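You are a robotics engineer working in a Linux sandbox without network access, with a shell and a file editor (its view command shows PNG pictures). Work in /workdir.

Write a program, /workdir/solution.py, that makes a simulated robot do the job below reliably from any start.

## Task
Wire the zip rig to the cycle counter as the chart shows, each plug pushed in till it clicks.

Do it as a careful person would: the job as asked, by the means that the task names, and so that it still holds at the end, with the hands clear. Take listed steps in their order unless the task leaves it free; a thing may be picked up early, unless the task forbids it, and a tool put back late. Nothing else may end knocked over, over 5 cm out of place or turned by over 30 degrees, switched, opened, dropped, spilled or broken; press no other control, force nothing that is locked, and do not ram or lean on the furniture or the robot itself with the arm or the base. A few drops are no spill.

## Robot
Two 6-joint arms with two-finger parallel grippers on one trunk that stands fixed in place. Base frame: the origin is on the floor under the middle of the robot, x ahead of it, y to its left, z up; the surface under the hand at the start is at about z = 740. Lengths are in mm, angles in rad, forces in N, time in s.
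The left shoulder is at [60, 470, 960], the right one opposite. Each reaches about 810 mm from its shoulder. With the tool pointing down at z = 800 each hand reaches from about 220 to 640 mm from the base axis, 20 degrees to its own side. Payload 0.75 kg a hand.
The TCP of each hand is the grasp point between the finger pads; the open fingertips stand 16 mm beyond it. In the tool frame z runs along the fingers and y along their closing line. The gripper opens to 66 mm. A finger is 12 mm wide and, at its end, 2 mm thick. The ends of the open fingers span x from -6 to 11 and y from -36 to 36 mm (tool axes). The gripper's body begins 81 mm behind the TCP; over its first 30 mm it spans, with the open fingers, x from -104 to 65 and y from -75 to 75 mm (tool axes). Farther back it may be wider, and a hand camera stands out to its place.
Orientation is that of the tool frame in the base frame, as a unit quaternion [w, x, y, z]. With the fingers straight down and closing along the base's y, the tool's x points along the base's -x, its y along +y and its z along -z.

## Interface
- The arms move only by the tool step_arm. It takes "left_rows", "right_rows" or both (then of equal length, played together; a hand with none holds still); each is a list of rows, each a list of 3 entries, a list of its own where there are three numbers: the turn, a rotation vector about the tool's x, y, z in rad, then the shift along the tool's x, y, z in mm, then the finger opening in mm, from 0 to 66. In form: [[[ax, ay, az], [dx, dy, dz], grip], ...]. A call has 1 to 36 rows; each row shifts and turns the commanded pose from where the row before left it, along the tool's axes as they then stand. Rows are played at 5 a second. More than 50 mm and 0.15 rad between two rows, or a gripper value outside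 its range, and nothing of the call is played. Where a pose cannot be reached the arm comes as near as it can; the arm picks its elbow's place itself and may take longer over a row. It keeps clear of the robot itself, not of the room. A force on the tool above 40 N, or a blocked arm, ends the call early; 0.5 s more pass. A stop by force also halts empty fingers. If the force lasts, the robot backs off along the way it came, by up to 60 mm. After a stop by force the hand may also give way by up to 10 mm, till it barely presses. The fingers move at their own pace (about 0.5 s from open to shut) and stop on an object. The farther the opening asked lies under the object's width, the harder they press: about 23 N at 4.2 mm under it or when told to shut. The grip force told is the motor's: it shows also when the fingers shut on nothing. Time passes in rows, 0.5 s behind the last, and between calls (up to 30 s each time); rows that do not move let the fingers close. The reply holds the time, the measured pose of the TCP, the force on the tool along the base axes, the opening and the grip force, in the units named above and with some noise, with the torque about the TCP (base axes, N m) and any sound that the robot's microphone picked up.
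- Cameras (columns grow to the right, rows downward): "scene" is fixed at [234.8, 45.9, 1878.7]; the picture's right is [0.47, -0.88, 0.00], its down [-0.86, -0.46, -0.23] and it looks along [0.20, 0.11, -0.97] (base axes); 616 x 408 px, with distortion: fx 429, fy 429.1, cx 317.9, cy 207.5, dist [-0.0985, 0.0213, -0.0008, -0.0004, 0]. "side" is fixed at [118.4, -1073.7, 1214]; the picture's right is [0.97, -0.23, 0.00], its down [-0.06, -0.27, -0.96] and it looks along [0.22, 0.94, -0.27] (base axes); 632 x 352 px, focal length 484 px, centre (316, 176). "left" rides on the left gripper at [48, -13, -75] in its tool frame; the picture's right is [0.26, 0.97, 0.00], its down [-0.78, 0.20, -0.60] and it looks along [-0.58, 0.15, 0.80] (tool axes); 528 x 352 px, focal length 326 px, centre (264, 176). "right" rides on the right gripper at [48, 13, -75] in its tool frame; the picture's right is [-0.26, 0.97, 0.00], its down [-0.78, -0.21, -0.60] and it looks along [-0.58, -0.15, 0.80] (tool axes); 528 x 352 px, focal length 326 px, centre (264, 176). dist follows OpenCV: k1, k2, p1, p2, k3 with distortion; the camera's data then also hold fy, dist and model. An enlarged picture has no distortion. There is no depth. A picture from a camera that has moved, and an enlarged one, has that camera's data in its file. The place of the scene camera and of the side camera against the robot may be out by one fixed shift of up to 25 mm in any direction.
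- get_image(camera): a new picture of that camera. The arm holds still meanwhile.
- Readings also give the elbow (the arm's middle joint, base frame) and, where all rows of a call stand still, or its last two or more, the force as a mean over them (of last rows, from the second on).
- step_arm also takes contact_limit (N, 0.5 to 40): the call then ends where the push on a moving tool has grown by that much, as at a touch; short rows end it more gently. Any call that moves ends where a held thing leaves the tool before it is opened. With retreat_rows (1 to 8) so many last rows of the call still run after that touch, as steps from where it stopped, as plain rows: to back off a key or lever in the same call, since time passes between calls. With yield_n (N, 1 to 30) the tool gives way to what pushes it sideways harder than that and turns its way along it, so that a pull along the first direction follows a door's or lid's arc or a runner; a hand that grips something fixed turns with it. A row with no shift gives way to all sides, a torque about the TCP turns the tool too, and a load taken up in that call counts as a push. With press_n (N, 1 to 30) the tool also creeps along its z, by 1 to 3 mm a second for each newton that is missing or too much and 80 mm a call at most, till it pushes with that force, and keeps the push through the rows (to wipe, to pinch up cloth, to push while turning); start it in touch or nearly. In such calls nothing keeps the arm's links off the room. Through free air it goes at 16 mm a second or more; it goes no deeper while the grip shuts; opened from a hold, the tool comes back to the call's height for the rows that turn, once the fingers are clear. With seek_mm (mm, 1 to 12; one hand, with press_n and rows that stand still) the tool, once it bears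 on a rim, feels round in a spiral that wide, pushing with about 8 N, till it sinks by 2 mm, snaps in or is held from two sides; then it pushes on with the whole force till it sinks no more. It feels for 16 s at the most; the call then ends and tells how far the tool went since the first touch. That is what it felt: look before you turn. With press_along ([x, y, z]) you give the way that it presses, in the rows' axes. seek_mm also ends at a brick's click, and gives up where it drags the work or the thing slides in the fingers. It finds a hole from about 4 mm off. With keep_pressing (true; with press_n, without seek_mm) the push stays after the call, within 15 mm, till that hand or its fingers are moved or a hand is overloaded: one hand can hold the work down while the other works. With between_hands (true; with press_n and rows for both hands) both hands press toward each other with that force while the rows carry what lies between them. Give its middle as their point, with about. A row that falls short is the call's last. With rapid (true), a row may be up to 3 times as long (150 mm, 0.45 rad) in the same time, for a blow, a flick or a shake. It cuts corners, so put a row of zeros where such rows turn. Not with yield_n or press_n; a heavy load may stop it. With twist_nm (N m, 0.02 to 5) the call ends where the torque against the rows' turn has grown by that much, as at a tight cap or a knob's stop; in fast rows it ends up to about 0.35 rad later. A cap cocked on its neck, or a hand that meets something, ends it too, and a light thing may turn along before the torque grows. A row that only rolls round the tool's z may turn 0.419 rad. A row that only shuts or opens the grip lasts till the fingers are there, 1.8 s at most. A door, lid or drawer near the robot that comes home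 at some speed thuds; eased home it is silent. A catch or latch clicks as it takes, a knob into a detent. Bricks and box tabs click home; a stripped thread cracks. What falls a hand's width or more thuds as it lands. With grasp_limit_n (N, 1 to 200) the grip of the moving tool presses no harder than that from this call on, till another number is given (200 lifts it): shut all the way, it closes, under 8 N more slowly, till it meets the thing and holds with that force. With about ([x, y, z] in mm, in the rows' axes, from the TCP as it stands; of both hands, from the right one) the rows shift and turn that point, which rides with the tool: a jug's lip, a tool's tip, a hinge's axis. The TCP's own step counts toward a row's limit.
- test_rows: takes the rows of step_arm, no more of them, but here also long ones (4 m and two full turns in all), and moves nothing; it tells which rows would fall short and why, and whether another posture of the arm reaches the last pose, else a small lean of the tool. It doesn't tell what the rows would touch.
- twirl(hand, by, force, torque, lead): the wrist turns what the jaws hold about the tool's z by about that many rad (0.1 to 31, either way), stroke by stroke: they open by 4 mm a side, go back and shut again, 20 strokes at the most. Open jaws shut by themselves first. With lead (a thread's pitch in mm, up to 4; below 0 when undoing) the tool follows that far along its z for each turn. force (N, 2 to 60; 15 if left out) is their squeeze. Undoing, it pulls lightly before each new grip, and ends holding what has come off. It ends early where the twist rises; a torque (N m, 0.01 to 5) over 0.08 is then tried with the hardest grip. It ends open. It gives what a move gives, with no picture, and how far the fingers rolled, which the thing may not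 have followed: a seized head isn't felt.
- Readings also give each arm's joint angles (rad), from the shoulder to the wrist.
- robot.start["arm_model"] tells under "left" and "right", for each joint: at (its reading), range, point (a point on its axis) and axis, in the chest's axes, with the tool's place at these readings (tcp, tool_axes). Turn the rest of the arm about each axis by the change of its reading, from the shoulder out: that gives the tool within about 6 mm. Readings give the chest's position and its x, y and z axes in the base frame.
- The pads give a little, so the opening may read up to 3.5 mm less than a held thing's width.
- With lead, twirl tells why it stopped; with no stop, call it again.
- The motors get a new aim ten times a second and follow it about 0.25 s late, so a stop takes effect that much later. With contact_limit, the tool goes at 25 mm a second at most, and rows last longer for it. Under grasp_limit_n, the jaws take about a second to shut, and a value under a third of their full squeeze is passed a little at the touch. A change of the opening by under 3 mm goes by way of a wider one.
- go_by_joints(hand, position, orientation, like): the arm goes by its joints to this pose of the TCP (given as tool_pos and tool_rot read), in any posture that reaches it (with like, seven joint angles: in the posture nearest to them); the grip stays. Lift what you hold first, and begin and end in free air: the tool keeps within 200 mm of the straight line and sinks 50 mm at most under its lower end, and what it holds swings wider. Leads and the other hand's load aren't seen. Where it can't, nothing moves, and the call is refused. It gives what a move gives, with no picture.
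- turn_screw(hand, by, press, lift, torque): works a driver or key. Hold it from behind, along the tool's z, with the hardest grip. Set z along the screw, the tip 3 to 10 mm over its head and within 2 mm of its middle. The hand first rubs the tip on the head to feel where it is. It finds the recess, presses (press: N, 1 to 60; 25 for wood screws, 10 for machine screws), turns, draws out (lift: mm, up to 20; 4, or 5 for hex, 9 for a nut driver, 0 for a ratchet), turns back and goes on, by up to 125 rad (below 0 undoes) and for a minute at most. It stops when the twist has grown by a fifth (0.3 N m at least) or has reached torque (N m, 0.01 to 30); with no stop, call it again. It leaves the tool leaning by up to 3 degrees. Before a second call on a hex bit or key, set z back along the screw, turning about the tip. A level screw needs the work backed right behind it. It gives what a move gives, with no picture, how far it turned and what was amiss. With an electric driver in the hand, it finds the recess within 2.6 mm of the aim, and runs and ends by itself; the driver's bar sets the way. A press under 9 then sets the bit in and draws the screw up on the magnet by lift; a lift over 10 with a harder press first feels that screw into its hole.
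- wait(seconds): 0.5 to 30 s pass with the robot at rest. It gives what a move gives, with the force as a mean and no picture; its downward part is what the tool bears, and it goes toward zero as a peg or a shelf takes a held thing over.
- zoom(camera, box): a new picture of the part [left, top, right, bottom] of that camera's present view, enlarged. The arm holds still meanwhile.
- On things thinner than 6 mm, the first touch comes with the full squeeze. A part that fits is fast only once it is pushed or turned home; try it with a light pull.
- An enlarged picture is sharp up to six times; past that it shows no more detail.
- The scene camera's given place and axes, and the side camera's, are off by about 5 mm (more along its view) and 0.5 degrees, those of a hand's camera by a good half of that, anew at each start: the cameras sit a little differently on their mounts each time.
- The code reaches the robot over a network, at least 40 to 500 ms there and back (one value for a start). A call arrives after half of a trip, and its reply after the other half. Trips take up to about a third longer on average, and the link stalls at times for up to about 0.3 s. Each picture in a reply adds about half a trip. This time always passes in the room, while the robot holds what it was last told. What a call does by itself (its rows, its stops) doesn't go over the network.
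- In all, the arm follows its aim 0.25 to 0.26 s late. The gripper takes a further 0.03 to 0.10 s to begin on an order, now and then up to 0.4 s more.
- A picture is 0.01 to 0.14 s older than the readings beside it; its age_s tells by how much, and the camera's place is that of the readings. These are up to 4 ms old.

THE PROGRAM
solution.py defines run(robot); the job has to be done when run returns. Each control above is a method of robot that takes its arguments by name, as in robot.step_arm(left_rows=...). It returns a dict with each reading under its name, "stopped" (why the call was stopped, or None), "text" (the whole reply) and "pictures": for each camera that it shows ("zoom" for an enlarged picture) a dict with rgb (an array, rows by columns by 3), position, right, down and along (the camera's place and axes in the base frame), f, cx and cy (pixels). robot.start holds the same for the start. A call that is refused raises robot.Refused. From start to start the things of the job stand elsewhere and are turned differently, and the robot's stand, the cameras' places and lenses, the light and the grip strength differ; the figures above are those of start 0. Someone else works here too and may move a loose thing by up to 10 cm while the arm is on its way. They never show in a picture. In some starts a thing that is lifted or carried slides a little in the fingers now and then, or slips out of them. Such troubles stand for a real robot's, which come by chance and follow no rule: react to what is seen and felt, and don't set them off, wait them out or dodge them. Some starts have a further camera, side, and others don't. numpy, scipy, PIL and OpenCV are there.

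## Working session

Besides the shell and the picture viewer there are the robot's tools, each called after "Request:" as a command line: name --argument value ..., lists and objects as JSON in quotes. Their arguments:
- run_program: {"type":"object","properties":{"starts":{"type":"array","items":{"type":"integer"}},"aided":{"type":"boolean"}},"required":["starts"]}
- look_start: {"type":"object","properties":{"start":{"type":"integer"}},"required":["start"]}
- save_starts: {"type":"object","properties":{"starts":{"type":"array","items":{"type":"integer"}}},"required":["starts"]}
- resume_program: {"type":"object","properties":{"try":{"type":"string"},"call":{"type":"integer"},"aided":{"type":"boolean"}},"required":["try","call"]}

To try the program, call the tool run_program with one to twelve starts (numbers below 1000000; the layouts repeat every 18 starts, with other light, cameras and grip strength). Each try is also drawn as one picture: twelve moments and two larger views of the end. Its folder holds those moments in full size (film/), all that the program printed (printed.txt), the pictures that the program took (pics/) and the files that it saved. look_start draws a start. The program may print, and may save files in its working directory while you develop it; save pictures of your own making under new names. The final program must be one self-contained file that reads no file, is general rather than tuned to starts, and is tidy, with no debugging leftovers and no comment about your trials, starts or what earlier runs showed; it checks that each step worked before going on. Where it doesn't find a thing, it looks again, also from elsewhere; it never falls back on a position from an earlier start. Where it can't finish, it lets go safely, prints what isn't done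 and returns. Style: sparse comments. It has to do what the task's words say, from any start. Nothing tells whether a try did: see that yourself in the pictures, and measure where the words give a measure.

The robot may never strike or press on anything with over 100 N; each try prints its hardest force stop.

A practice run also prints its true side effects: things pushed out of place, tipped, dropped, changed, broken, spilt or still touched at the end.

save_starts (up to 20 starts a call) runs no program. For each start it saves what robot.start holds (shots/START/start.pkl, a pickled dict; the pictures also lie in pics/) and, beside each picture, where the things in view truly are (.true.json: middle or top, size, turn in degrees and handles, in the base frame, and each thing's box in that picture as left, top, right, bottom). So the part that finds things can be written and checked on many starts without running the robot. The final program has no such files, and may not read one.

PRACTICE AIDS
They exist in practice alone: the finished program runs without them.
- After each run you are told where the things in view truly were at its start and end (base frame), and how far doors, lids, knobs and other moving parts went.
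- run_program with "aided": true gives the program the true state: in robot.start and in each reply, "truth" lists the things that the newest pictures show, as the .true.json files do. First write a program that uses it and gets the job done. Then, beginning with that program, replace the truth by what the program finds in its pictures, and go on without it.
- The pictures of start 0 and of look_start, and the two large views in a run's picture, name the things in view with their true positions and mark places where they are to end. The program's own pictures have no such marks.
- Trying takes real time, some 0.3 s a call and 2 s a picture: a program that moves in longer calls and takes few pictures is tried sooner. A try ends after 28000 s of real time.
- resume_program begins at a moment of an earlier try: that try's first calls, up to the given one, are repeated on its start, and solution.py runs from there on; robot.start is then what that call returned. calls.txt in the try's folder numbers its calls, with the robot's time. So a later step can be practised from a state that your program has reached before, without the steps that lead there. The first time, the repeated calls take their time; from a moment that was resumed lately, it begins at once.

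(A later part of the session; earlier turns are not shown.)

```bash
cd /workdir && ls src w && wc -l src/*.py && cat mk.sh && cat src/a_geom.py src/b_arm.py
```

```text
src:
a_geom.py
b_arm.py
c_panel.py
d_plug.py
e_chart.py
g_room.py
h_push.py
i_plan.py
j_job.py
k_run.py
x_dbg.py

w:
brief.sh
c1.py
cal1.py
cal2.py
ch0.py
ch1.py
ch2.py
ch3.py
ch4.py
col.py
design.py
fr.py
fr0.pkl
fr1.pkl
fr2.py
g1.py
gd.py
left.png
load.py
m.png
m2.png
mont.py
p1.py
p2.py
p3.py
p4.py
p5.py
r1.py
right.png
sc0.png
sc1.png
sc2.png
side.png
sv.py
t1.py
t2.py
t3.py
t4.py
tri.py
v1.py
v2.py
v3.py
   50 src/a_geom.py
  220 src/b_arm.py
  105 src/c_panel.py
  200 src/d_plug.py
   78 src/e_chart.py
  160 src/g_room.py
   59 src/h_push.py
  114 src/i_plan.py
  350 src/j_job.py
    4 src/k_run.py
   41 src/x_dbg.py
 1381 total
cd /workdir; cat src/[a-j]_*.py src/x_dbg.py > solution.py; python3 -m py_compile solution.py
"""Wire the zip rig to the cycle counter as the chart shows. Lengths in mm, base frame."""
import copy
import itertools
from dataclasses import dataclass, field

import cv2
import numpy as np
from scipy.ndimage import map_coordinates
from scipy.optimize import least_squares
from scipy.spatial.transform import Rotation

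TABLE = 740.0
SOCKET_Z = TABLE + 40
PITCH = 45.0
RING_RADIUS = 9.75
BODY_LENGTH, BODY_WIDTH, PIN_LENGTH, PIN_RADIUS = 30.0, 14.0, 30.0, 3.2
REST_Z = TABLE + BODY_WIDTH / 2
TIP = BODY_LENGTH / 2 + PIN_LENGTH
X, Y, Z = np.eye(3)


class Trouble(Exception):
    pass


def turn(vector):
    return cv2.Rodrigues(np.asarray(vector, float))[0]


def turn_vector(R):
    return Rotation.from_matrix(R).as_rotvec()


def unit(v):
    return v / np.linalg.norm(v, axis=-1, keepdims=True)


def angle_about(axis, a, b):
    return np.arctan2(axis @ np.cross(a, b), a @ b - (a @ axis) * (b @ axis))


def heading(degrees):
    return turn(Z * np.radians(degrees))


def attitude(yaw, tilt=0.0, roll=0.0):
    """Tool axes for a level plug that points along yaw, with the wrist tilted back over its cable."""
    return heading(yaw) @ turn(X * np.radians(roll)) @ turn(-Y * np.radians(tilt)) @ np.diag([-1.0, 1, -1])


class Arm:
    """One arm in true coordinates: joint offsets, sag and friction are taken out here."""

    JOINTS = [0, 1, 3, 4, 5, 6]
    STIFFNESS = np.array([65, 400, 340, 16, 56, 16]) * 1e3

    def __init__(self, robot, name):
        self.robot, self.name = robot, name
        self.side = 1 if name == "left" else -1
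        model, chest = robot.start["arm_model"][name], np.round(robot.start["chest position"])
        self.zero = np.array(model["at"])[self.JOINTS]
        self.limits = np.array(model["range"])[self.JOINTS]
        self.axes = unit(np.array(model["axis"])[self.JOINTS])
        self.points = np.array(model["point"])[self.JOINTS] + chest
        self.tcp = np.array(model["tcp"]) + chest
        self.tool = Rotation.from_matrix(np.array(model["tool_axes"]).T).as_matrix()
        self.errors = np.zeros(12)  # joint offsets, the camera's shift, the camera's turn
        self.read(robot.start)
        self.first_view = View(self, robot.start["pictures"][name])
        self.eye, self.eye_axes = self.first_view.eye, self.first_view.eye_axes
        self.command, self.opening, self.in_step = self.q.copy(), 66.0, False
        self.trim, self.sense, self.clicks = np.zeros(6), np.zeros(6), 0

    def fk(self, q):
        R, t, axes, points = np.eye(3), np.zeros(3), [], []
        for axis, point, angle in zip(self.axes, self.points, q - self.zero):
            axes.append(R @ axis)
            points.append(t + R @ point)
            R = R @ turn(axis * angle)
            t = points[-1] - R @ point
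        p, axes = t + R @ self.tcp, np.array(axes)
        return p, R @ self.tool, np.vstack([np.cross(axes, p - points).T, axes.T])

    def ik(self, p, R):
        """Joint readings that put the tool truly at this pose; out of reach, the elbow is straight."""
        a, (shoulder, elbow, wrist) = self.axes, self.points[[1, 2, 4]]
        spin = R @ self.tool.T
        aim = p - spin @ (self.tcp - wrist) - shoulder
        d = np.zeros(6)
        d[0] = angle_about(a[0], wrist - shoulder, aim)
        upper, fore = elbow - shoulder, wrist - elbow
        cosine = (aim @ aim - upper @ upper - fore @ fore) / 2 / np.linalg.norm(upper) / np.linalg.norm(fore)
        d[2] = np.arccos(np.clip(cosine, -1, 1)) - angle_about(a[2], upper, fore)
        d[1] = angle_about(a[1], upper + turn(a[2] * d[2]) @ fore, turn(-a[0] * d[0]) @ aim)
        rest = (turn(a[0] * d[0]) @ turn(a[1] * d[1]) @ turn(a[2] * d[2])).T @ spin
        d[4] = np.arccos(np.clip(-a[3] @ rest @ -a[5], -1, 1)) - angle_about(a[4], a[3], a[5])
        d[3] = angle_about(a[3], turn(a[4] * d[4]) @ a[5], rest @ a[5])
        d[5] = angle_about(a[5], a[4], (turn(a[3] * d[3]) @ turn(a[4] * d[4])).T @ rest @ a[4])
        return (self.zero + d - self.errors[:6] + np.pi) % (2 * np.pi) - np.pi

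    def at_ease(self, q, spare=1.0):
        """Away from the joints' ends, the straight elbow and the straight wrist."""
        margin = spare * np.array([0.1, 0.06, 0.55, 0.1, 0.08, 0.08])
        return q[4] > 0.25 * spare and all(q > self.limits[:, 0] + margin) and all(q < self.limits[:, 1] - margin)

    def reaches(self, p, R):
        return self.at_ease(self.ik(p, R))

    def pose(self, q=None):
        return self.fk((self.q if q is None else q) + self.errors[:6])[:2]

    def read(self, reply):
        """The joint readings are coarse, so the finer tool pose is merged in."""
        q = np.array(reply[self.name + "_joint angles"])[self.JOINTS]
        p, R, J = self.fk(q)
        seen = Rotation.from_quat(np.roll(reply[self.name + "_tool_rot"], -1)).as_matrix()
        miss = np.r_[reply[self.name + "_tool_pos"] - p, turn_vector(seen @ R.T)]
        weight = np.repeat([12.0, 1200.0], 3)
        system = np.vstack([J * weight[:, None], np.eye(6) * 1200])
        self.q = q + np.linalg.lstsq(system, np.r_[miss * weight, np.zeros(6)], rcond=None)[0]
        self.width = reply[self.name + "_width"]
        self.force = np.array(reply[self.name + "_ft_force"])

    def lag(self, q):
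        """How far the command must lead the joints, for gravity and for friction in the present sense."""
        radius = np.hypot(*(self.fk(q)[0] - 200 * self.fk(q)[1][:, 2] - self.points[1])[:2])
        sag = np.array([0, -0.047 * radius, -9, 0, 0, 0])
        play = np.array([4, 3 + 0.019 * radius, 6.5, 2, 1.5, 3.5])
        return (sag + play * self.sense) * 1e-3 + self.trim

    def give(self, q, point, force):
        """How far the joints bend under this force at this point."""
        p, _, J = self.fk(q + self.errors[:6])
        return J.T @ np.r_[force, np.cross(point - p, force)] / self.STIFFNESS

    def line(self, start, goal, step):
        """Joint waypoints: the tool goes straight and turns the way the joints would."""
        (a, Ra), (b, Rb) = self.pose(start), self.pose(goal)
        n = max(np.linalg.norm(b - a) / step, abs(goal - start).max() / 0.09,
                np.linalg.norm(turn_vector(Ra.T @ Rb)) / 0.09)
        shares = np.linspace(0, 1, int(n) + 2)[1:-1]
        if n > 2:
            shares = np.r_[shares, (shares[-1] + 2) / 3]
        turns = [self.pose(start + s * (goal - start))[1] for s in shares]
        return [self.ik(a + s * (b - a), R) for s, R in zip(shares, turns)] + [goal]

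    def rows(self, commands):
        rows, last = [], self.command
        for command in commands:
            parts = 1
            while True:
                poses = [self.fk(q)[:2] for q in np.linspace(last, command, parts + 1)]
                steps = [(turn_vector(Ra.T @ Rb), Ra.T @ (b - a)) for (a, Ra), (b, Rb) in zip(poses, poses[1:])]
                if all(np.linalg.norm(w) < 0.14 and np.linalg.norm(d) < 48 for w, d in steps):
                    break
                parts += 1
            rows += [[w.tolist(), d.tolist(), self.opening] for w, d in steps]
            last = command
        return rows

    def play(self, commands):
        rows, self.command = self.rows(commands), commands[-1]
        for i in range(0, len(rows), 36):
            reply = self.robot.step_arm(**{self.name + "_rows": rows[i:i + 36]})
            self.read(reply)
            self.clicks += "snap" in reply["text"] or "click" in reply["text"]
            if reply["stopped"] or "out of reach" in reply["text"]:
                self.command = self.q + (0 if reply["stopped"] else self.lag(self.q))
                self.in_step = False
                raise Trouble(reply["stopped"] or f"the {self.name} hand fell short of its aim")

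    def synchronise(self):
        """Rows are relative; in free air, this makes the commanded pose known again."""
        self.trim[:] = 0
        self.command = self.q + self.lag(self.q)
        p, R, _ = self.fk(self.command)
        quaternion = np.roll(Rotation.from_matrix(R).as_quat(), 1)
        self.read(self.robot.go_by_joints(hand=self.name, position=p.tolist(), orientation=quaternion.tolist(),
                                          like=np.insert(self.q, 2, 0).tolist()))
        self.in_step = True

    def allows(self, path):
        """Whether the robot would follow this path without meeting itself."""
        rows, (p, R, _) = [], self.fk(self.command)
        for q in path[::-1][::1 + len(path) // 36][::-1]:
            a, Ra, _ = self.fk(q + self.lag(q))
            rows.append([turn_vector(R.T @ Ra).tolist(), (R.T @ (a - p)).tolist(), self.opening])
            p, R = a, Ra
        try:
            return "fall short" not in self.robot.test_rows(**{self.name + "_rows": rows})["text"]
        except self.robot.Refused:
            return False

    def follow(self, path, learn=True):
        commands, last = [], self.q
        for q in path:
            self.sense = np.where(abs(q - last) > 1.2e-3, np.sign(q - last), self.sense)
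            commands.append(q + self.lag(q))
            last = q
        self.play(commands)
        if learn:
            self.trim = np.clip(self.trim + 0.8 * np.clip(last - self.q, -0.012, 0.012), -0.04, 0.04)

    def move(self, p, R, step=35, within=None, tries=4):
        goal = self.ik(np.asarray(p, float), R)
        for _ in range(tries if within else 1):
            self.follow(self.line(self.q, goal, step))
            if within and np.linalg.norm(self.pose()[0] - p) < within:
                break

    def grip(self, opening):
        if opening != self.opening:
            self.opening = float(opening)
            self.play([self.command] * 3)

    def view(self):
        return View(self, self.robot.get_image(camera=self.name)["pictures"][self.name])

    def close_view(self, points):
        """An enlarged picture round these points."""
        whole = copy.copy(self.first_view)
        whole.q = self.q
        whole.locate(self.errors)
        pixels, size = whole.project(points), np.array(whole.rgb.shape[1::-1])
        half = size * np.clip(((np.ptp(pixels, axis=0) + 50) / size).max(), 0.3, 1) / 2
        middle = np.clip((pixels.min(axis=0) + pixels.max(axis=0)) / 2, half, size - half)
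        box = [int(v) for v in np.r_[middle - half, middle + half]]
        return View(self, self.robot.zoom(camera=self.name, box=box)["pictures"]["zoom"])

    def viewpoint(self, target, distance, yaw, pitch, roll=0, aside=(-0.3, -0.11)):
        """The tool pose from which a row along y at the target shows level, and aside from the fingers."""
        sight = heading(yaw) @ turn(Y * np.radians(pitch)) @ X
        up = unit(np.cross(sight, Y))
        camera = np.column_stack([np.cross(up, sight), up, sight]) @ turn(Z * np.radians(roll))
        R = camera @ turn([aside[0], aside[1] * self.side, 0]) @ self.eye_axes.T
        return target - distance * sight - R @ self.eye, R


class View:
    """A picture of a hand camera."""

    def __init__(self, arm, picture):
        self.arm, self.q, self.rgb = arm, arm.q.copy(), picture["rgb"]
        self.f, self.centre = picture["f"], np.array([picture["cx"], picture["cy"]]) - 0.5
        p, R, _ = arm.fk(self.q)
        self.eye = R.T @ (picture["position"] - p)
        self.eye_axes = R.T @ np.column_stack([picture[k] for k in ("right", "down", "along")])
        self.locate(arm.errors)

    def locate(self, errors):
        self.tcp, self.tool, _ = self.arm.fk(self.q + errors[:6])
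        self.position = self.tcp + self.tool @ (self.eye + errors[6:9])
        self.axes = self.tool @ turn(errors[9:]) @ self.eye_axes

    def project(self, points):
        v = (np.asarray(points) - self.position) @ self.axes
        return self.f * v[..., :2] / np.maximum(v[..., 2:], 1) + self.centre

    def ray(self, pixels):
        v = (np.asarray(pixels) - self.centre) / self.f
        return np.concatenate([v, np.ones_like(v[..., :1])], -1) @ self.axes.T

    def on_level(self, pixels, z):
        ray = self.ray(pixels)
        return self.position + ray * (z - self.position[2]) / np.minimum(ray[..., 2:], -1e-3)

    def scale(self, point):
        return self.f / ((point - self.position) @ self.axes[:, 2])
```

```bash
cd /workdir && cat src/c_panel.py src/d_plug.py
```

```text
def find_rings(view):
    """Pale rings with a dark hole, as rows of column, row and diameter."""
    grey = cv2.GaussianBlur(cv2.resize(view.rgb[..., 0], None, fx=2, fy=2, interpolation=cv2.INTER_CUBIC), (0, 0), 1)
    hits = []
    for level in (28, 35, 45, 58, 72, 90, 110, 130, 155):
        contours, tree = cv2.findContours(np.uint8(grey > level), cv2.RETR_CCOMP, cv2.CHAIN_APPROX_NONE)
        for hole, links in zip(contours, tree[0] if contours else ()):
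            rim = contours[links[3]]
            if links[3] < 0 or len(hole) < 8 or not 25 < len(rim) < 900:
                continue
            (centre, size, angle), (middle, bore, _) = cv2.fitEllipse(rim), cv2.fitEllipse(hole)
            local = (rim[:, 0] - centre) @ heading(angle)[:2, :2] / size * 2
            if (np.std(np.linalg.norm(local, axis=1)) < 0.04 and 0.25 ** 2 < np.prod(bore) / np.prod(size) < 0.52 ** 2
                    and np.hypot(*np.subtract(centre, middle)) < 0.08 * max(size)):
                hits.append([centre[0] / 2 - 0.25, centre[1] / 2 - 0.25, max(size) / 2])
    hits, rings = np.reshape(hits, (-1, 3)), []
    while len(hits):
        same = np.linalg.norm(hits[:, :2] - hits[0, :2], axis=1) < 3
        rings.append(np.median(hits[same], axis=0))
        hits = hits[~same]
    return np.reshape(rings, (-1, 3))


def find_socket_rows(view):
    """Each full row of five sockets in the view: its pixels from left to right, and roughly its middle."""
    rings = find_rings(view)
    places = view.position + view.ray(rings[:, :2]) * view.f * 2 * RING_RADIUS / rings[:, 2:]
    for a, b in itertools.permutations(range(len(rings)), 2):
        span = places[a] - places[b]
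        if abs(span[1] - 4 * PITCH) > 45 or np.linalg.norm(span) > 6 * PITCH:
            continue
        expected = view.project(np.linspace(places[a], places[b], 5))
        gaps = np.linalg.norm(expected[:, None] - rings[:, :2], axis=2) / rings[:, 2]
        if gaps.min(axis=1).max() < 0.45:
            row = gaps.argmin(axis=1)
            yield rings[row, :2], places[row].mean(axis=0)


@dataclass(eq=False)
class Panel:
    """The front of a box. Its yaw points into the box."""

    x: float
    y: float
    yaw: float = 0.0

    @property
    def middle(self):
        return np.array([self.x, self.y, SOCKET_Z])

    @property
    def axes(self):
        return heading(self.yaw)

    @property
    def sockets(self):
        return self.middle + np.outer(PITCH * np.arange(2, -3, -1), self.axes[:, 1])

    def depth(self, points):
        """How deep points lie in the box, or in what stands on it; negative outside."""
        x, y, z = np.moveaxis((points - self.middle) @ self.axes, -1, 0)
        return np.max([np.min([x - back, 122 - abs(y), top - z], axis=0) for back, top in ((0, 42), (22, 72))], axis=0)


class Survey:
    """Fits the panels' places and both arms' errors to every sighting of the sockets."""

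    SPREAD = np.repeat([0.05, 2.5, 0.005], [6, 3, 3])

    def __init__(self, arms):
        self.arms, self.panels, self.sightings = arms, [], []

    def add(self, view):
        rows = list(find_socket_rows(view))
        for pixels, middle in rows:
            known = [p for p in self.panels if abs(p.y - middle[1]) < 130]
            if not known:
                known = [Panel(*middle[:2])]
                self.panels += known
            self.sightings.append((view, known[0], pixels))
        if rows:
            self.fit()
        return bool(rows)

    def misses(self, values):
        for arm, errors in zip(self.arms, values[:24].reshape(2, 12)):
            arm.errors = errors * self.SPREAD
        for panel, place in zip(self.panels, values[24:].reshape(-1, 3)):
            panel.x, panel.y, panel.yaw = place
        misses = [values[:24], values[26::3] / 10]
        for view, panel, pixels in self.sightings:
            view.locate(view.arm.errors)
            misses.append((view.project(panel.sockets) - pixels).ravel() / 0.4)
        return np.concatenate(misses)

    def fit(self):
        start = np.r_[np.ravel([arm.errors / self.SPREAD for arm in self.arms]),
                      np.ravel([(p.x, p.y, p.yaw) for p in self.panels])]
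        rough = least_squares(self.misses, start, x_scale="jac", max_nfev=8)
        self.misses(least_squares(self.misses, rough.x, x_scale="jac", loss="soft_l1", f_scale=2, max_nfev=8).x)

    def count(self, arm, panel=None):
        return sum(view.arm is arm and panel in (None, seen) for view, seen, _ in self.sightings)




HUES = {"red": (1, 10), "orange": (24, 10), "yellow": (50, 13), "green": (140, 30), "white": None}


def ramp(value, low, high):
    return np.clip((value - low) / (high - low), 0, 1)


def likeness(view, colour):
    """For each pixel, from 0 to 1, how well it passes for the lead of this colour."""
    rgb = cv2.GaussianBlur(np.float32(view.rgb), (0, 0), 0.7)
    hue, saturation, value = cv2.split(cv2.cvtColor(rgb, cv2.COLOR_RGB2HSV))
    if HUES[colour] is None:
        bluish = abs(hue - 210) < 50
        return ramp(saturation, 0.3 + 0.1 * bluish, 0.18 + 0.08 * bluish) * ramp(rgb.min(axis=2), 50, 85)
    middle, width = HUES[colour]
    off = abs((hue - middle + 180) % 360 - 180)
    return ramp(off, 1.25 * width, 0.9 * width) * ramp(saturation, 0.2, 0.42) * ramp(value, 25, 50)


def bare_table(view):
    hue, saturation, value = cv2.split(cv2.cvtColor(np.float32(view.rgb), cv2.COLOR_RGB2HSV))
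    return np.float32((abs(hue - 206) < 18) & (saturation > 0.3) & (value > 70))


def hoops(*sections):
    angles = np.linspace(0, 2 * np.pi, 48, endpoint=False)
    return np.array([[x, r * np.cos(a), r * np.sin(a)] for x, r in sections for a in angles])


def rounded_box(half, radius):
    ways = unit(np.array(list(itertools.product((0.0, 1.0), repeat=3))[1:]))
    return np.array([(np.array(half) - radius + radius * way) * signs
                     for way in ways for signs in itertools.product((-1, 1), repeat=3)])


BODY = rounded_box([14.85, 6.85, 6.85], 2.65)
BOOT = hoops((-14.85, 4.4), (-24.75, 3.0))
PIN = hoops((15, PIN_RADIUS), (TIP, PIN_RADIUS))
CORD = hoops((-25, 2.0), (-33, 3.5))
RING = hoops((0, RING_RADIUS))


def sample(image, pixels):
    return cv2.remap(image, np.float32(pixels), None, cv2.INTER_LINEAR, borderMode=cv2.BORDER_REPLICATE)


def in_picture(view, pixels, margin=2):
    return np.all((pixels > margin) & (pixels < np.array(view.rgb.shape[1::-1]) - 1 - margin), axis=-1)


def silhouette(view, centre, axes, solids, covers):
    """Points about a millimetre apart on the outline of some convex solids, and their outward normals."""
    hulls = []
    for solid in solids + covers:
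        pixels = view.project(centre + solid @ axes.T)
        order = cv2.convexHull(np.float32(pixels), returnPoints=False)[:, 0]
        order = np.r_[order, order[0]]
        sides = np.diff(pixels[order], axis=0)
        hulls.append((solid[order], pixels[order], unit(sides[:, ::-1] * [1, -1]), np.linalg.norm(sides, axis=1)))
    scale, points, normals = view.scale(centre), [], []
    for hull in hulls[:len(solids)]:
        corners, _, outward, lengths = hull
        run = np.r_[0, np.cumsum(lengths)]
        marks = np.arange(0, run[-1], scale)
        on = np.column_stack([np.interp(marks, run, corners[:, k]) for k in range(3)])
        pixels = view.project(centre + on @ axes.T)
        free = in_picture(view, pixels)
        for other in hulls:
            if other is not hull:
                free &= ((pixels[:, None] - other[1][:-1]) * other[2]).sum(axis=2).max(axis=1) > 0.5 * scale
        points.append(on[free])
        normals.append(outward[np.searchsorted(run, marks[free], side="right") - 1])
    return np.concatenate(points), np.concatenate(normals)


def find_edges(view, mask, pixels, normals, reach, gap, depth):
    """Along each normal, the sharpest step out of the mask, and how clear it is."""
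    steps = np.arange(-reach, reach + 0.1, 0.25)
    line = pixels[:, None] + steps[:, None] * normals[:, None]
    rgb, out = np.float32(view.rgb), normals[:, None]
    slope = np.linalg.norm(sample(rgb, line + 0.7 * out) - sample(rgb, line - 0.7 * out), axis=2)
    within = np.max([sample(mask, line - k * gap * out) for k in range(1, depth + 1)], axis=0)
    clear = within * (1 - sample(mask, line + gap * out))
    best = (slope * clear * np.exp(-0.7 * (steps / reach) ** 2)).argmax(axis=1)
    each = np.arange(len(pixels))
    contrast = slope / (np.linalg.norm(sample(rgb, line), axis=2) + 20)
    return line[each, best], (clear * ramp(contrast, 0.04, 0.14))[each, best]


def fit_outline(view, mask, centre, axes, spread, solids, covers, reaches):
    """Moves a model till its outline lies on the mask's edges. Also gives the share that does."""
    def placed(change):
        return centre + axes @ change[:3], axes @ turn(change[3:])

    def misses(change):
        p, R = placed(change)
        return ((view.project(p + points @ R.T) - edges) * normals).sum(axis=1)

    change, scale = np.zeros(6), view.scale(centre)
    noise = max(0.5, 0.12 * scale)
    for reach in reaches:
        p, R = placed(change)
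        points, normals = silhouette(view, p, R, solids, covers)
        if len(points) < 20:
            return centre, axes, 0.0
        edges, clear = find_edges(view, mask, view.project(p + points @ R.T), normals,
                                  max(2, reach * scale), max(1.5, 0.4 * scale), int(np.clip(1.6 * scale, 1, 6)))
        for _ in range(4):
            miss = misses(change)
            slopes = np.column_stack([(misses(change + 1e-4 * way) - miss) / 1e-4 for way in np.eye(6)])
            weight = clear / (1 + (miss / max(noise, 0.3 * reach * scale)) ** 2) / noise ** 2 / 4
            change -= np.linalg.solve(slopes.T * weight @ slopes + np.diag(1 / spread ** 2),
                                      slopes.T * weight @ miss + change / spread ** 2)
    fit_outline.last = edges, clear, misses(change)  # DBG
    return *placed(change), np.mean((clear > 0.4) & (abs(misses(change)) < 2.5 * noise))


@dataclass(eq=False)
class Plug:
    """The middle of a plug's body, and its axes with x along the pin."""

    colour: str
    centre: np.ndarray
    axes: np.ndarray
    score: float = 0.0

    @property
    def yaw(self):
        return np.degrees(np.arctan2(self.axes[1, 0], self.axes[0, 0]))


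LYING = np.array([8, 8, 1, 0.05, 0.05, 0.3])


def fit_plug(view, mask, guess, spread, reaches):
    return Plug(guess.colour, *fit_outline(view, mask, guess.centre, guess.axes, spread,
                                           [BODY, BOOT], [PIN, CORD], reaches))


def seen_share(view, mask, plug, points):
    pixels = view.project(plug.centre + np.atleast_3d(points) @ plug.axes.T)
    return sample(mask, pixels) * in_picture(view, pixels)


def cord_behind(view, mask, plug):
    """From -1 to 1: how much more of the lead is seen behind the plug than ahead of it."""
    fan = np.array([[r * heading(a)[:, 0] for a in np.linspace(-1, 1, 21) * 0.55 * r] for r in range(20, 75, 5)])
    return seen_share(view, mask, plug, -fan).max(axis=1).mean() - seen_share(view, mask, plug, fan).max(axis=1).mean()


def patch(xs, ys):
    return np.array([[[x, y, 0.0] for x in xs] for y in ys])


def on_open_table(view, panels, point):
    low = view.position + np.linspace(0.6, 1, 20)[:, None] * (point - view.position)
    return 150 < point[0] < 680 and abs(point[1]) < 720 and not any(p.depth(low).max() > 0 for p in panels)


def find_plugs(view, colour, panels):
    """The plugs of this colour that lie on the table: places where the lead is thick, tried both ways round."""
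    mask, bare, lit, plugs = likeness(view, colour), bare_table(view), np.float32(view.rgb.max(axis=2) > 55), []
    bridged = cv2.morphologyEx(mask, cv2.MORPH_CLOSE, cv2.getStructuringElement(cv2.MORPH_ELLIPSE, (9, 9)))
    mask = np.maximum(mask, bridged * (1 - bare))
    thickness = cv2.distanceTransform(np.uint8(mask > 0.5), cv2.DIST_L2, 5)
    pixels = np.dstack(np.meshgrid(np.arange(mask.shape[1]), np.arange(mask.shape[0])))
    places = view.on_level(pixels, REST_Z)
    distance = (places - view.position) @ view.axes[:, 2]
    thickness *= distance / view.f * (distance < 600)
    for _ in range(12):
        peak = np.unravel_index(thickness.argmax(), mask.shape)
        if thickness[peak] < 4.5:
            break
        near = np.linalg.norm(places - places[peak], axis=2) < max(30, 2.5 * thickness[peak])
        core = places[near & (thickness > 0.65 * thickness[peak])]
        wide, thickness[near] = thickness[peak] > 14, 0
        if wide or len(core) < 6 or not on_open_table(view, panels, core.mean(axis=0)):
            continue
        long = np.linalg.eigh(np.cov(core[:, :2].T))[1][:, 1]
        fits = [fit_plug(view, mask, Plug(colour, core.mean(axis=0), heading(yaw)), LYING, (6, 4, 2.5, 1.5, 1))
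                for yaw in np.degrees(np.arctan2(long[1], long[0])) + np.array([0, 180])]
        best = max(fits, key=lambda plug: plug.score + 0.5 * cord_behind(view, mask, plug))
        filled = seen_share(view, mask, best, patch(range(-22, 12, 2), (-2, 0, 2))).mean()
        flanked = seen_share(view, bare, best, patch(range(-24, 30, 2), (-17, -13, 13, 17))).mean()
        if best.score > 0.6 and filled > 0.7 and flanked > 0.4 and cord_behind(view, mask, best) > 0.15:
            best.score *= seen_share(view, lit, best, patch(range(-60, 61, 4), (0,))).mean()
            plugs.append(best)
    return plugs


def ring_offset(view, mouth, axes, plug):
    """How far, along its panel, a socket's pale ring lies from where it is expected; none if it isn't clear."""
    red = np.float32(view.rgb[..., 0])
    dark, pale = np.percentile(sample(red, view.project(mouth + patch(range(-13, 14), range(-13, 14))[..., ::-1] @ axes.T)), [25, 85])
    covers = [(plug.centre + solid @ plug.axes.T - mouth) @ axes for solid in (PIN, BODY)]
    seen, _, score = fit_outline(view, ramp((red - dark) / (pale - dark + 1), 0.35, 0.65), mouth, axes,
                                 np.array([0.05, 3, 3, 1e-3, 1e-3, 1e-3]), [RING], covers, (3, 2, 1, 0.6))
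    return (seen - mouth) * (score > 0.35)
```

```bash
cd /workdir && cat src/e_chart.py src/g_room.py src/h_push.py src/i_plan.py
```

```text
def face_on(view, origin, axes, across, low, high):
    """The picture of a plane as if seen squarely and upright, with two pixels to the millimetre."""
    ys, zs = np.meshgrid(np.arange(across, -across, -0.5), np.arange(high, low, -0.5))
    pixels = view.project(origin + np.dstack([0 * ys, ys, zs]) @ axes.T)
    return sample(np.float32(view.rgb), pixels) * in_picture(view, pixels)[..., None]


def lettering(picture):
    """Pale writing on a dark ground, brought to one size, as a vector for comparing."""
    grey = picture.min(axis=2)
    dark, pale = np.percentile(grey, [25, 97])
    ink = np.float32(ramp((grey - dark) / (pale - dark + 1), 0.3, 0.8)) + 1e-6
    m = cv2.moments(ink)
    xs, ys = (m[mean] / m["m00"] + np.sqrt(m[spread] / m["m00"]) * np.linspace(-2, 2, n)
              for mean, spread, n in (("m10", "mu20", 80), ("m01", "mu02", 20)))
    word = cv2.GaussianBlur(sample(ink, np.dstack(np.meshgrid(xs, ys))), (0, 0), 1)
    word -= word.mean(axis=1, keepdims=True)
    return word.ravel() / (np.linalg.norm(word) + 1e-6)


def socket_labels(survey):
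    """What is written over each socket, as seen in all its sightings."""
    return unit(np.array([np.mean([lettering(face_on(view, mouth, panel.axes, PITCH / 2, 12, 36))
                                   for view, seen, _ in survey.sightings if seen is panel], axis=0)
                          for panel in survey.panels for mouth in panel.sockets]))


TAGS = [(x, 20 + 69 * row, width, 54) for x, width in ((20, 97), (520, 210)) for row in range(5)]


def find_table(sheet):
    """The part of the sheet with the chart's ten dark tags, drawn so that they lie at TAGS; or None."""
    form = np.ones((370, 750), np.float32)
    for x, y, w, h in TAGS:
        form[y + 6:y + h - 6, 255:400] = 0.5
        form[y:y + h, x:x + w] = 0
    value = sheet.max(axis=2)
    value /= cv2.blur(cv2.dilate(value, np.ones((75, 75))), (75, 75)) + 20
    value = cv2.morphologyEx(value, cv2.MORPH_OPEN, np.ones((3, 35)))  # wipes the lettering
    finds = []
    for scale in 1.03 ** np.arange(-7, 6):
        scores = cv2.matchTemplate(value, cv2.resize(form, None, fx=scale, fy=scale), cv2.TM_CCOEFF_NORMED)
        _, score, _, (x, y) = cv2.minMaxLoc(scores)
        finds.append((score, [[scale, 0, x], [0, scale, y], [0, 0, 1]]))
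    try:
        score, warp = cv2.findTransformECC(form, value, np.float32(max(finds)[1]), cv2.MOTION_HOMOGRAPHY,
                                           (cv2.TERM_CRITERIA_COUNT, 30, 0), None, 9)
    except cv2.error:
        return None
    find_table.last = max(finds), score  # DBG
    return cv2.warpPerspective(sheet, warp, form.shape[::-1], flags=cv2.WARP_INVERSE_MAP | cv2.INTER_LINEAR)


def line_colour(table, row):
    """The colour of the line that joins a row's two tags, judged against the paper beside it."""
    (x, y, w, h), end = TAGS[row], TAGS[row + 5][0]
    ink, paper = (np.median(table[y + drop, x + w:end], axis=0) for drop in (h // 2, h + 4))
    hue, saturation, _ = cv2.cvtColor(np.float32([[ink / (paper + 1)]]), cv2.COLOR_RGB2HSV)[0, 0]
    if saturation < 0.25:
        return "white"
    return min((c for c in HUES if HUES[c]), key=lambda c: abs((hue - HUES[c][0] + 180) % 360 - 180))


def read_chart(view, panels, labels):
    """The colour of the lead for each socket, from matching the chart's tags to the sockets' labels; or None."""
    foot = (panels[0].middle + panels[1].middle) / 2 + 130 * panels[0].axes[:, 0]
    table = find_table(face_on(view, foot, panels[0].axes @ turn(0.14 * Y), 330, 0, 380))
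    if table is None:
        return None
    colours = [line_colour(table, row) for row in range(5)]
    match = labels @ np.transpose([lettering(table[y + 5:y + h - 5, x + 7:x + w - 7]) for x, y, w, h in TAGS])
    best = match.argmax(axis=1)
    second, first = np.sort(match, axis=1)[:, -2:].T
    read_chart.last = table, colours, match  # DBG
    sound = len(set(colours)) == 5 and len(set(best)) == 10 and len(set(best[:5] // 5)) == 1
    return [colours[tag % 5] for tag in best] if sound and first.min() > 0.6 and (first - second).min() > 0.1 else None


@dataclass(eq=False)
class Socket:
    panel: Panel
    index: int
    colour: str
    seated: bool = False
    roll: float = 0.0
    tries: int = 0
    failures: list = field(default_factory=list)

    @property
    def mouth(self):
        return self.panel.sockets[self.index]

    @property
    def axis(self):
        return self.panel.axes[:, 0]

    def plug_at(self, depth, roll=0.0):
        """A plug in line with the socket, its pin so deep in it."""
        return Plug(self.colour, self.mouth + (depth - TIP) * self.axis, self.panel.axes @ turn(X * np.radians(roll)))

    def depth(self, plug):
        return (plug.centre - self.mouth) @ self.axis + TIP

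    def find_plug(self, view):
        """The plug that sticks in the socket, or None."""
        mask, spread = likeness(view, self.colour), np.array([6, 1.5, 1.5, 0.3, 0.05, 0.05])
        fits = [fit_plug(view, mask, self.plug_at(depth, self.roll), spread, (5, 3, 2, 1, 0.6)) for depth in (30, 22, 14)]
        plug = max(fits, key=lambda fit: fit.score)
        note("   in socket", self.colour, [(round(f.score, 2), round(self.depth(f), 1)) for f in fits])  # DBG
        return plug if plug.score > 0.55 and self.depth(plug) > 10 else None


@dataclass(frozen=True)
class Part:
    """A place along a plug to take it by: how thick it is there, and how wide the fingers open for it."""

    at: float
    width: float
    opening: float

    @property
    def flanks(self):
        """Where the fingers come down on the table."""
        ys = np.arange(self.width / 2 + 5, self.opening / 2 + 3)
        return patch(self.at + np.arange(-9, 10, 2), np.r_[ys, -ys])


BY_BODY, BY_BOOT, BY_PIN = Part(0, BODY_WIDTH, 23), Part(-29, 6, 12.5), Part(32, 2 * PIN_RADIUS, 12.5)


def block(*spans):
    return list(itertools.product(*(np.linspace(low, high, 2 + int((high - low) / 35)) for low, high in spans)))


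HAND = np.array(block((-28, 28), (-75, 75), (-110, -75)) + block((35, 66), (-25, 25), (-105, -68))
                + block((-104, -55), (-35, 35), (-135, -85)) + block((-35, 35), (-35, 35), (-230, -110)))
STAND_FRONT, STAND_TOP = 178.0, 839.0


def fingers(opening):
    return np.array([[x, sign * (opening / 2 + y), 16 - 58 * t] for t in np.linspace(0, 1, 7) for sign in (-1, 1)
                     for x in (-6 - 24 * t, 8 + 22 * t) for y in (0, 2 + 26 * t)])


def gap_to_stand(arm, p, R, opening):
    """How far the hand, where the robot reckons it to be, stays off the robot's own stand."""
    q = arm.ik(p, R)
    p, R, _ = arm.fk(q + arm.lag(q))
    x, _, z = (p + np.r_[HAND, fingers(opening)] @ R.T).T
    return np.maximum(x - STAND_FRONT, 2 * (z - STAND_TOP)).min()


def tool_pose(plug, hold):
    """Where the tool is when the plug, held like this, lies there. A hold is a plug in the tool's frame."""
    R = plug.axes @ hold.axes.T
    return plug.centre - R @ hold.centre, R


def hold_for(colour, tilt=30, lean=0, part=BY_BODY, yaw=0):
    """The hold that a plug on the table gets from fingers whose tips just clear the table."""
    R = attitude(yaw, tilt, lean)
    along = (BODY_WIDTH / 2 - 1 + (fingers(part.width) @ R[2]).min() - R[2, 0]) / R[2, 2]
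    return Plug(colour, np.array([1, 0, along]) - part.at * R[0], R.T)


def squared(hold):
    """The pads turn a plug till its sides lie flat on them."""
    along = unit(hold.axes[:, 0] * [1, 0, 1])
    return Plug(hold.colour, hold.centre, np.column_stack([along, Y, np.cross(along, Y)]))


def in_room(hold, p, R):
    return Plug(hold.colour, p + R @ hold.centre, R @ hold.axes, hold.score)


def in_tool(plug, p, R):
    return Plug(plug.colour, R.T @ (plug.centre - p), R.T @ plug.axes, plug.score)


def levelled(plug):
    return Plug(plug.colour, np.r_[plug.centre[:2], np.clip(plug.centre[2], REST_Z, REST_Z + 8)], heading(plug.yaw))


class Room:
    """What is known of the table: the boxes, their sockets, the loose plugs and the bare places."""

    CELLS = np.dstack([*np.mgrid[150:650:2, -700:700:2], np.full((250, 700), TABLE + 3)])

    def __init__(self, panels):
        self.panels, self.sockets, self.loose = panels, [], []
        self.clutter = np.ones(self.CELLS.shape[:2])

    def clearance(self, p, R, opening, hold=None):
        """The least gap between the hand, with what it holds, and anything that stands on the table."""
        body = p + HAND @ R.T
        points = [body, p + fingers(opening) @ R.T]
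        if hold:
            points.append(p + (hold.centre + np.outer([-20, 0, 15, 30, TIP], hold.axes[:, 0])) @ R.T)
        points = np.concatenate(points)
        gaps = [body[:, 2].min() - TABLE - 12] + [-panel.depth(points).max() for panel in self.panels]
        gaps += [panel.x + 105 - points[:, 0].max() for panel in self.panels]
        for socket in self.sockets:
            if socket.seated:
                gaps.append((abs(points - socket.mouth + 20 * socket.axis) - [20, 7, 7]).max(axis=1).min())
        return min(gaps)

    def open_sockets(self, colour=None):
        return [s for s in self.sockets if not s.seated and colour in (None, s.colour)]

    def plugs(self, colour):
        return [plug for plug in self.loose if plug.colour == colour]

    def forget(self, plug):
        self.loose = [p for p in self.loose if p.colour != plug.colour or np.linalg.norm(p.centre - plug.centre) > 30]

    def note(self, view):
        lit = np.float32(view.rgb.max(axis=2) > 55)
        for colour in {socket.colour for socket in self.open_sockets()}:
            mask = likeness(view, colour)
            for plug in self.plugs(colour):
                middle = patch(range(-12, 13, 3), (-3, 0, 3))
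                if seen_share(view, lit, plug, middle).min() > 0.5 > 2 * seen_share(view, mask, plug, middle).mean():
                    self.forget(plug)
            for plug in find_plugs(view, colour, self.panels):
                same = [p.score for p in self.plugs(colour) if np.linalg.norm(p.centre - plug.centre) < 8]
                if plug.score > max([0.75, *same]) - 0.15:
                    self.forget(plug)
                    self.loose.append(plug)
        pixels = view.project(self.CELLS)
        shown = in_picture(view, pixels) & (sample(cv2.erode(lit, np.ones((5, 5))), pixels) > 0.9)
        self.clutter[shown] = 1 - sample(bare_table(view), pixels)[shown]

    def cluttered(self, plug, points):
        """The share of these points round a plug that isn't bare table."""
        x, y, _ = (plug.centre + points @ plug.axes.T).T
        return map_coordinates(self.clutter, [(x - 150) / 2, (y + 700) / 2], order=1, cval=1).mean()


class Push:
    """Guides a held plug along a socket's axis. The arm is soft, so the command leads by what the push bends it."""

    STAND_OFF = -24.0
    MOST = 20.0

    def __init__(self, arm, hold, socket, offset):
        self.arm, self.hold, self.socket, self.offset = arm, hold, socket, offset

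    def pose(self, depth):
        p, R = tool_pose(self.socket.plug_at(depth, self.socket.roll), self.hold)
        return p + self.offset, R

    @property
    def depth(self):
        return self.socket.depth(in_room(self.hold, *self.arm.pose()))

    def step(self, depth, force, rows=2):
        arm = self.arm
        q = arm.ik(*self.pose(depth))
        command = q + arm.lag(q) + arm.give(q, self.socket.mouth, force * self.socket.axis)
        arm.play(np.linspace(arm.command, command, rows + 1)[1:])
        p, R = self.pose(self.depth)  # DBG
        note("  aim %.1f f %.0f -> %.1f" % (depth, force, self.depth), "off", arm.pose()[0] - p, np.degrees(turn_vector(arm.pose()[1] @ R.T)), "F", arm.force, "w", arm.width)  # DBG

    def line_up(self):
        self.arm.move(*self.pose(-12), step=5, within=0.7, tries=2)
        self.arm.move(*self.pose(-3), step=3, within=0.5, tries=3)
        note("  ready", self.arm.pose()[0] - self.pose(-3)[0], self.arm.force, self.arm.q)  # DBG

    def drive(self):
        """Pushes a little harder whenever the plug sticks. Tells whether it clicked."""
        arm, clicks, force = self.arm, self.arm.clicks, 0.0
        arm.sense = np.sign(arm.ik(*self.pose(20)) - arm.ik(*self.pose(10)))
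        try:
            self.step(max(5, self.depth), 0, 4)
            for _ in range(28):
                before = self.depth
                arm.trim += 0.5 * (arm.ik(*self.pose(before)) - arm.q)
                self.step(before + (3 if before < 28 else 2), force)
                gain, hard = self.depth - before, force >= self.MOST or np.linalg.norm(arm.force) > 34
                on_rim = force >= 12 and self.depth < 3
                if arm.clicks > clicks or on_rim or self.depth > PIN_LENGTH + 6 or hard and gain < 0.3:
                    break
                if gain < (2 if before < 28 else 1) and not hard:
                    force += 2
            if arm.clicks > clicks:
                self.step(max(PIN_LENGTH, self.depth), force)
            arm.sense[:] = 0
            self.step(self.depth, 0, 4)
        except Trouble as trouble:
            print(f"{self.socket.colour} plug: {trouble}")
            arm.sense[:] = 0
        return arm.clicks > clicks

    def withdraw(self):
        self.arm.move(*self.pose(self.STAND_OFF), step=5)


BACK_OFF = 36.0


@dataclass(eq=False)
class Grip:
    """A way to take a plug. Unless it is direct, the plug is only moved to a better place."""

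    arm: Arm
    part: Part
    hold: Plug
    direct: bool
    cost: float


class Planner:
    def __init__(self, arms, room):
        self.arms, self.room = arms, room

    def route(self, arm, p, R, hold=None, then=()):
        """A way to this pose over whatever stands on the table, or None."""
        a, Ra = arm.pose()
        least = min(4, self.room.clearance(a, Ra, arm.opening, hold) - 1)
        drawn_in = min([panel.x for panel in self.room.panels], default=500) - 120
        for height, far in itertools.product((815, 860, 930), (1000, drawn_in)):
            up, over = (np.maximum(v, [-1000, -1000, height]) for v in (a, p))
            leave, arrive = (np.r_[np.clip(v[0], 280, far) if v[2] < 900 else v[0], v[1:]] for v in (up, over))
            path = [arm.q]
            for via in ((up, Ra), (leave, Ra), (arrive, R), (over, R), (p, R)):
                goal = arm.ik(*via)
                if abs(goal - path[-1]).max() > 2e-3:
                    path += arm.line(path[-1], goal, 25 if hold else 40)
            if (all(arm.at_ease(q, 0.4) and self.room.clearance(*arm.pose(q), arm.opening, hold) > least for q in path[1:])
                    and arm.allows(path + [arm.ik(*pose) for pose in then])):
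                return path[1:] or path
        return None

    def push_cost(self, arm, hold, socket, roll, spare=1.0):
        """How awkward it is for this hand to push the plug home, rolled so about its pin; infinite if it can't."""
        poses = [tool_pose(socket.plug_at(depth, roll), hold) for depth in (Push.STAND_OFF, PIN_LENGTH + 2 * spare)]
        joints = [arm.ik(*pose) for pose in poses]
        if not all(arm.at_ease(q, spare) and abs(q[3]) < 1.6 - 0.3 * spare and self.room.clearance(*pose, 20) > 4 * spare - 3
                   for q, pose in zip(joints, poses)):
            return np.inf
        bend = arm.give(joints[1], socket.mouth, socket.axis)
        return abs(roll) / 25 + 150 * np.linalg.norm(bend) + max(0, 1 - joints[1][2])

    def best_push(self, arm, hold, socket, spare=1.0):
        """The least cost, and its roll."""
        return min((self.push_cost(arm, hold, socket, roll, spare), roll)
                   for roll in -arm.side * np.array([-10, 0, 10, 18, 25, 30, 35]))

    def grips(self, plug, socket):
        """The ways to take this plug, best first."""
        kinds = [(BY_BODY, tilt, lean, 0) for tilt in (30, 22, 38) for lean in (0, 8, 15)]
        kinds += [(BY_BODY, tilt, lean, yaw) for tilt in (10, 0, -10) for lean in (0, 8, 15, 18) for yaw in (0, 180)]
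        kinds += [(part, tilt, lean, 0) for part in (BY_BOOT, BY_PIN) for tilt in (0, 15) for lean in (0, 12, 18, 24, 30)]
        kinds += [(part, tilt, -lean, yaw) for part, tilt, lean, yaw in kinds if lean]
        pushes = {(arm, tilt): self.best_push(arm, hold_for(plug.colour, tilt), socket)[0]
                  for arm in self.arms for tilt in (30, 22, 38)}
        grips = []
        for arm, (part, tilt, lean, yaw) in itertools.product(self.arms, kinds):
            hold = hold_for(plug.colour, tilt, lean, part, yaw)
            p, R = tool_pose(levelled(plug), hold)
            gap = gap_to_stand(arm, p, R, part.opening)
            if (gap > -2 and arm.reaches(p, R) and arm.reaches(p - BACK_OFF * R[:, 2], R)
                    and self.room.clearance(p, R, part.opening) > 4):
                push = pushes.get((arm, tilt), np.inf)
                cost = min(push + abs(tilt - 30) / 30, 8 + abs(tilt) / 15 + yaw / 90 + 2 * (part is not BY_BODY))
                cost += abs(lean) / 5 + max(0, 8 - gap) + 20 * max(0, self.room.cluttered(plug, part.flanks) - 0.15)
                cost += 4 * socket.failures.count(part)
                grips.append(Grip(arm, part, hold, push < np.inf, cost))
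        return sorted(grips, key=lambda grip: grip.cost)

    def free_spot(self, arm, plug, hold, socket):
        """A bare place where this hand can lay the plug, and from which it can be plugged in."""
        usual, under = hold_for(plug.colour), patch(range(-40, 51, 5), range(-21, 22, 3))
        takers = [other for other in self.arms if self.best_push(other, usual, socket)[0] < np.inf]
        anchors = [s.mouth for s in self.room.sockets if s.seated and s.colour == plug.colour]
        spots = [Plug(plug.colour, np.array([x, y, REST_Z]), heading(np.clip(plug.yaw, -75, 75)))
                 for x in np.arange(285, socket.panel.x - 110, 6) for y in plug.centre[1] + np.arange(-420, 421, 30)]
        spots.sort(key=lambda spot: 3000 * self.room.cluttered(spot, under) + np.linalg.norm(spot.centre - plug.centre)
                   + sum(5 * max(0, np.linalg.norm(spot.centre - anchor) - 520) for anchor in anchors))
        for spot in spots:
            p, R = tool_pose(spot, hold)
            a, Ra = tool_pose(spot, usual)
            if arm.reaches(p, R) and arm.reaches(p + 70 * Z, R) and any(
                    all(other.reaches(a - other.side * slack * Y, Ra) for slack in (0, 40)) for other in takers):
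                return spot
        raise Trouble("there is no place to lay the plug")

    def pairs(self):
        """Each loose plug with its socket. A lead's left end goes to the left box."""
        for socket in self.room.open_sockets():
            ends = self.room.open_sockets(socket.colour)
            plugs = sorted(self.room.plugs(socket.colour), key=lambda plug: -plug.score)[:len(ends)]
            plugs.sort(key=lambda plug: -plug.centre[1])
            if len(plugs) == len(ends):
                yield plugs[ends.index(socket)], socket
            elif plugs and (plugs[0].centre[1] > 100) == (socket is ends[0]):
                yield plugs[0], socket

    def choose(self, arm):
        """The next plug and its socket. Those near the boxes go first, so that no lead is drawn over a loose plug."""
        def cost(pair):
            plug, socket = pair
            other_end = min(p.centre[0] for p in self.room.plugs(plug.colour))
            at_edge = other_end < min(245, plug.centre[0])  # moving this end might shove the other off the table
            far_side = (socket.panel is self.room.panels[0]) != (arm.side > 0)
            return (100 * len(socket.failures) + 150 * far_side + 350 * at_edge - plug.centre[0]
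                    + 1000 * max(0, self.room.cluttered(plug, BY_BODY.flanks) - 0.15))

        return min((pair for pair in self.pairs() if pair[1].tries < 10), key=cost, default=None)
```

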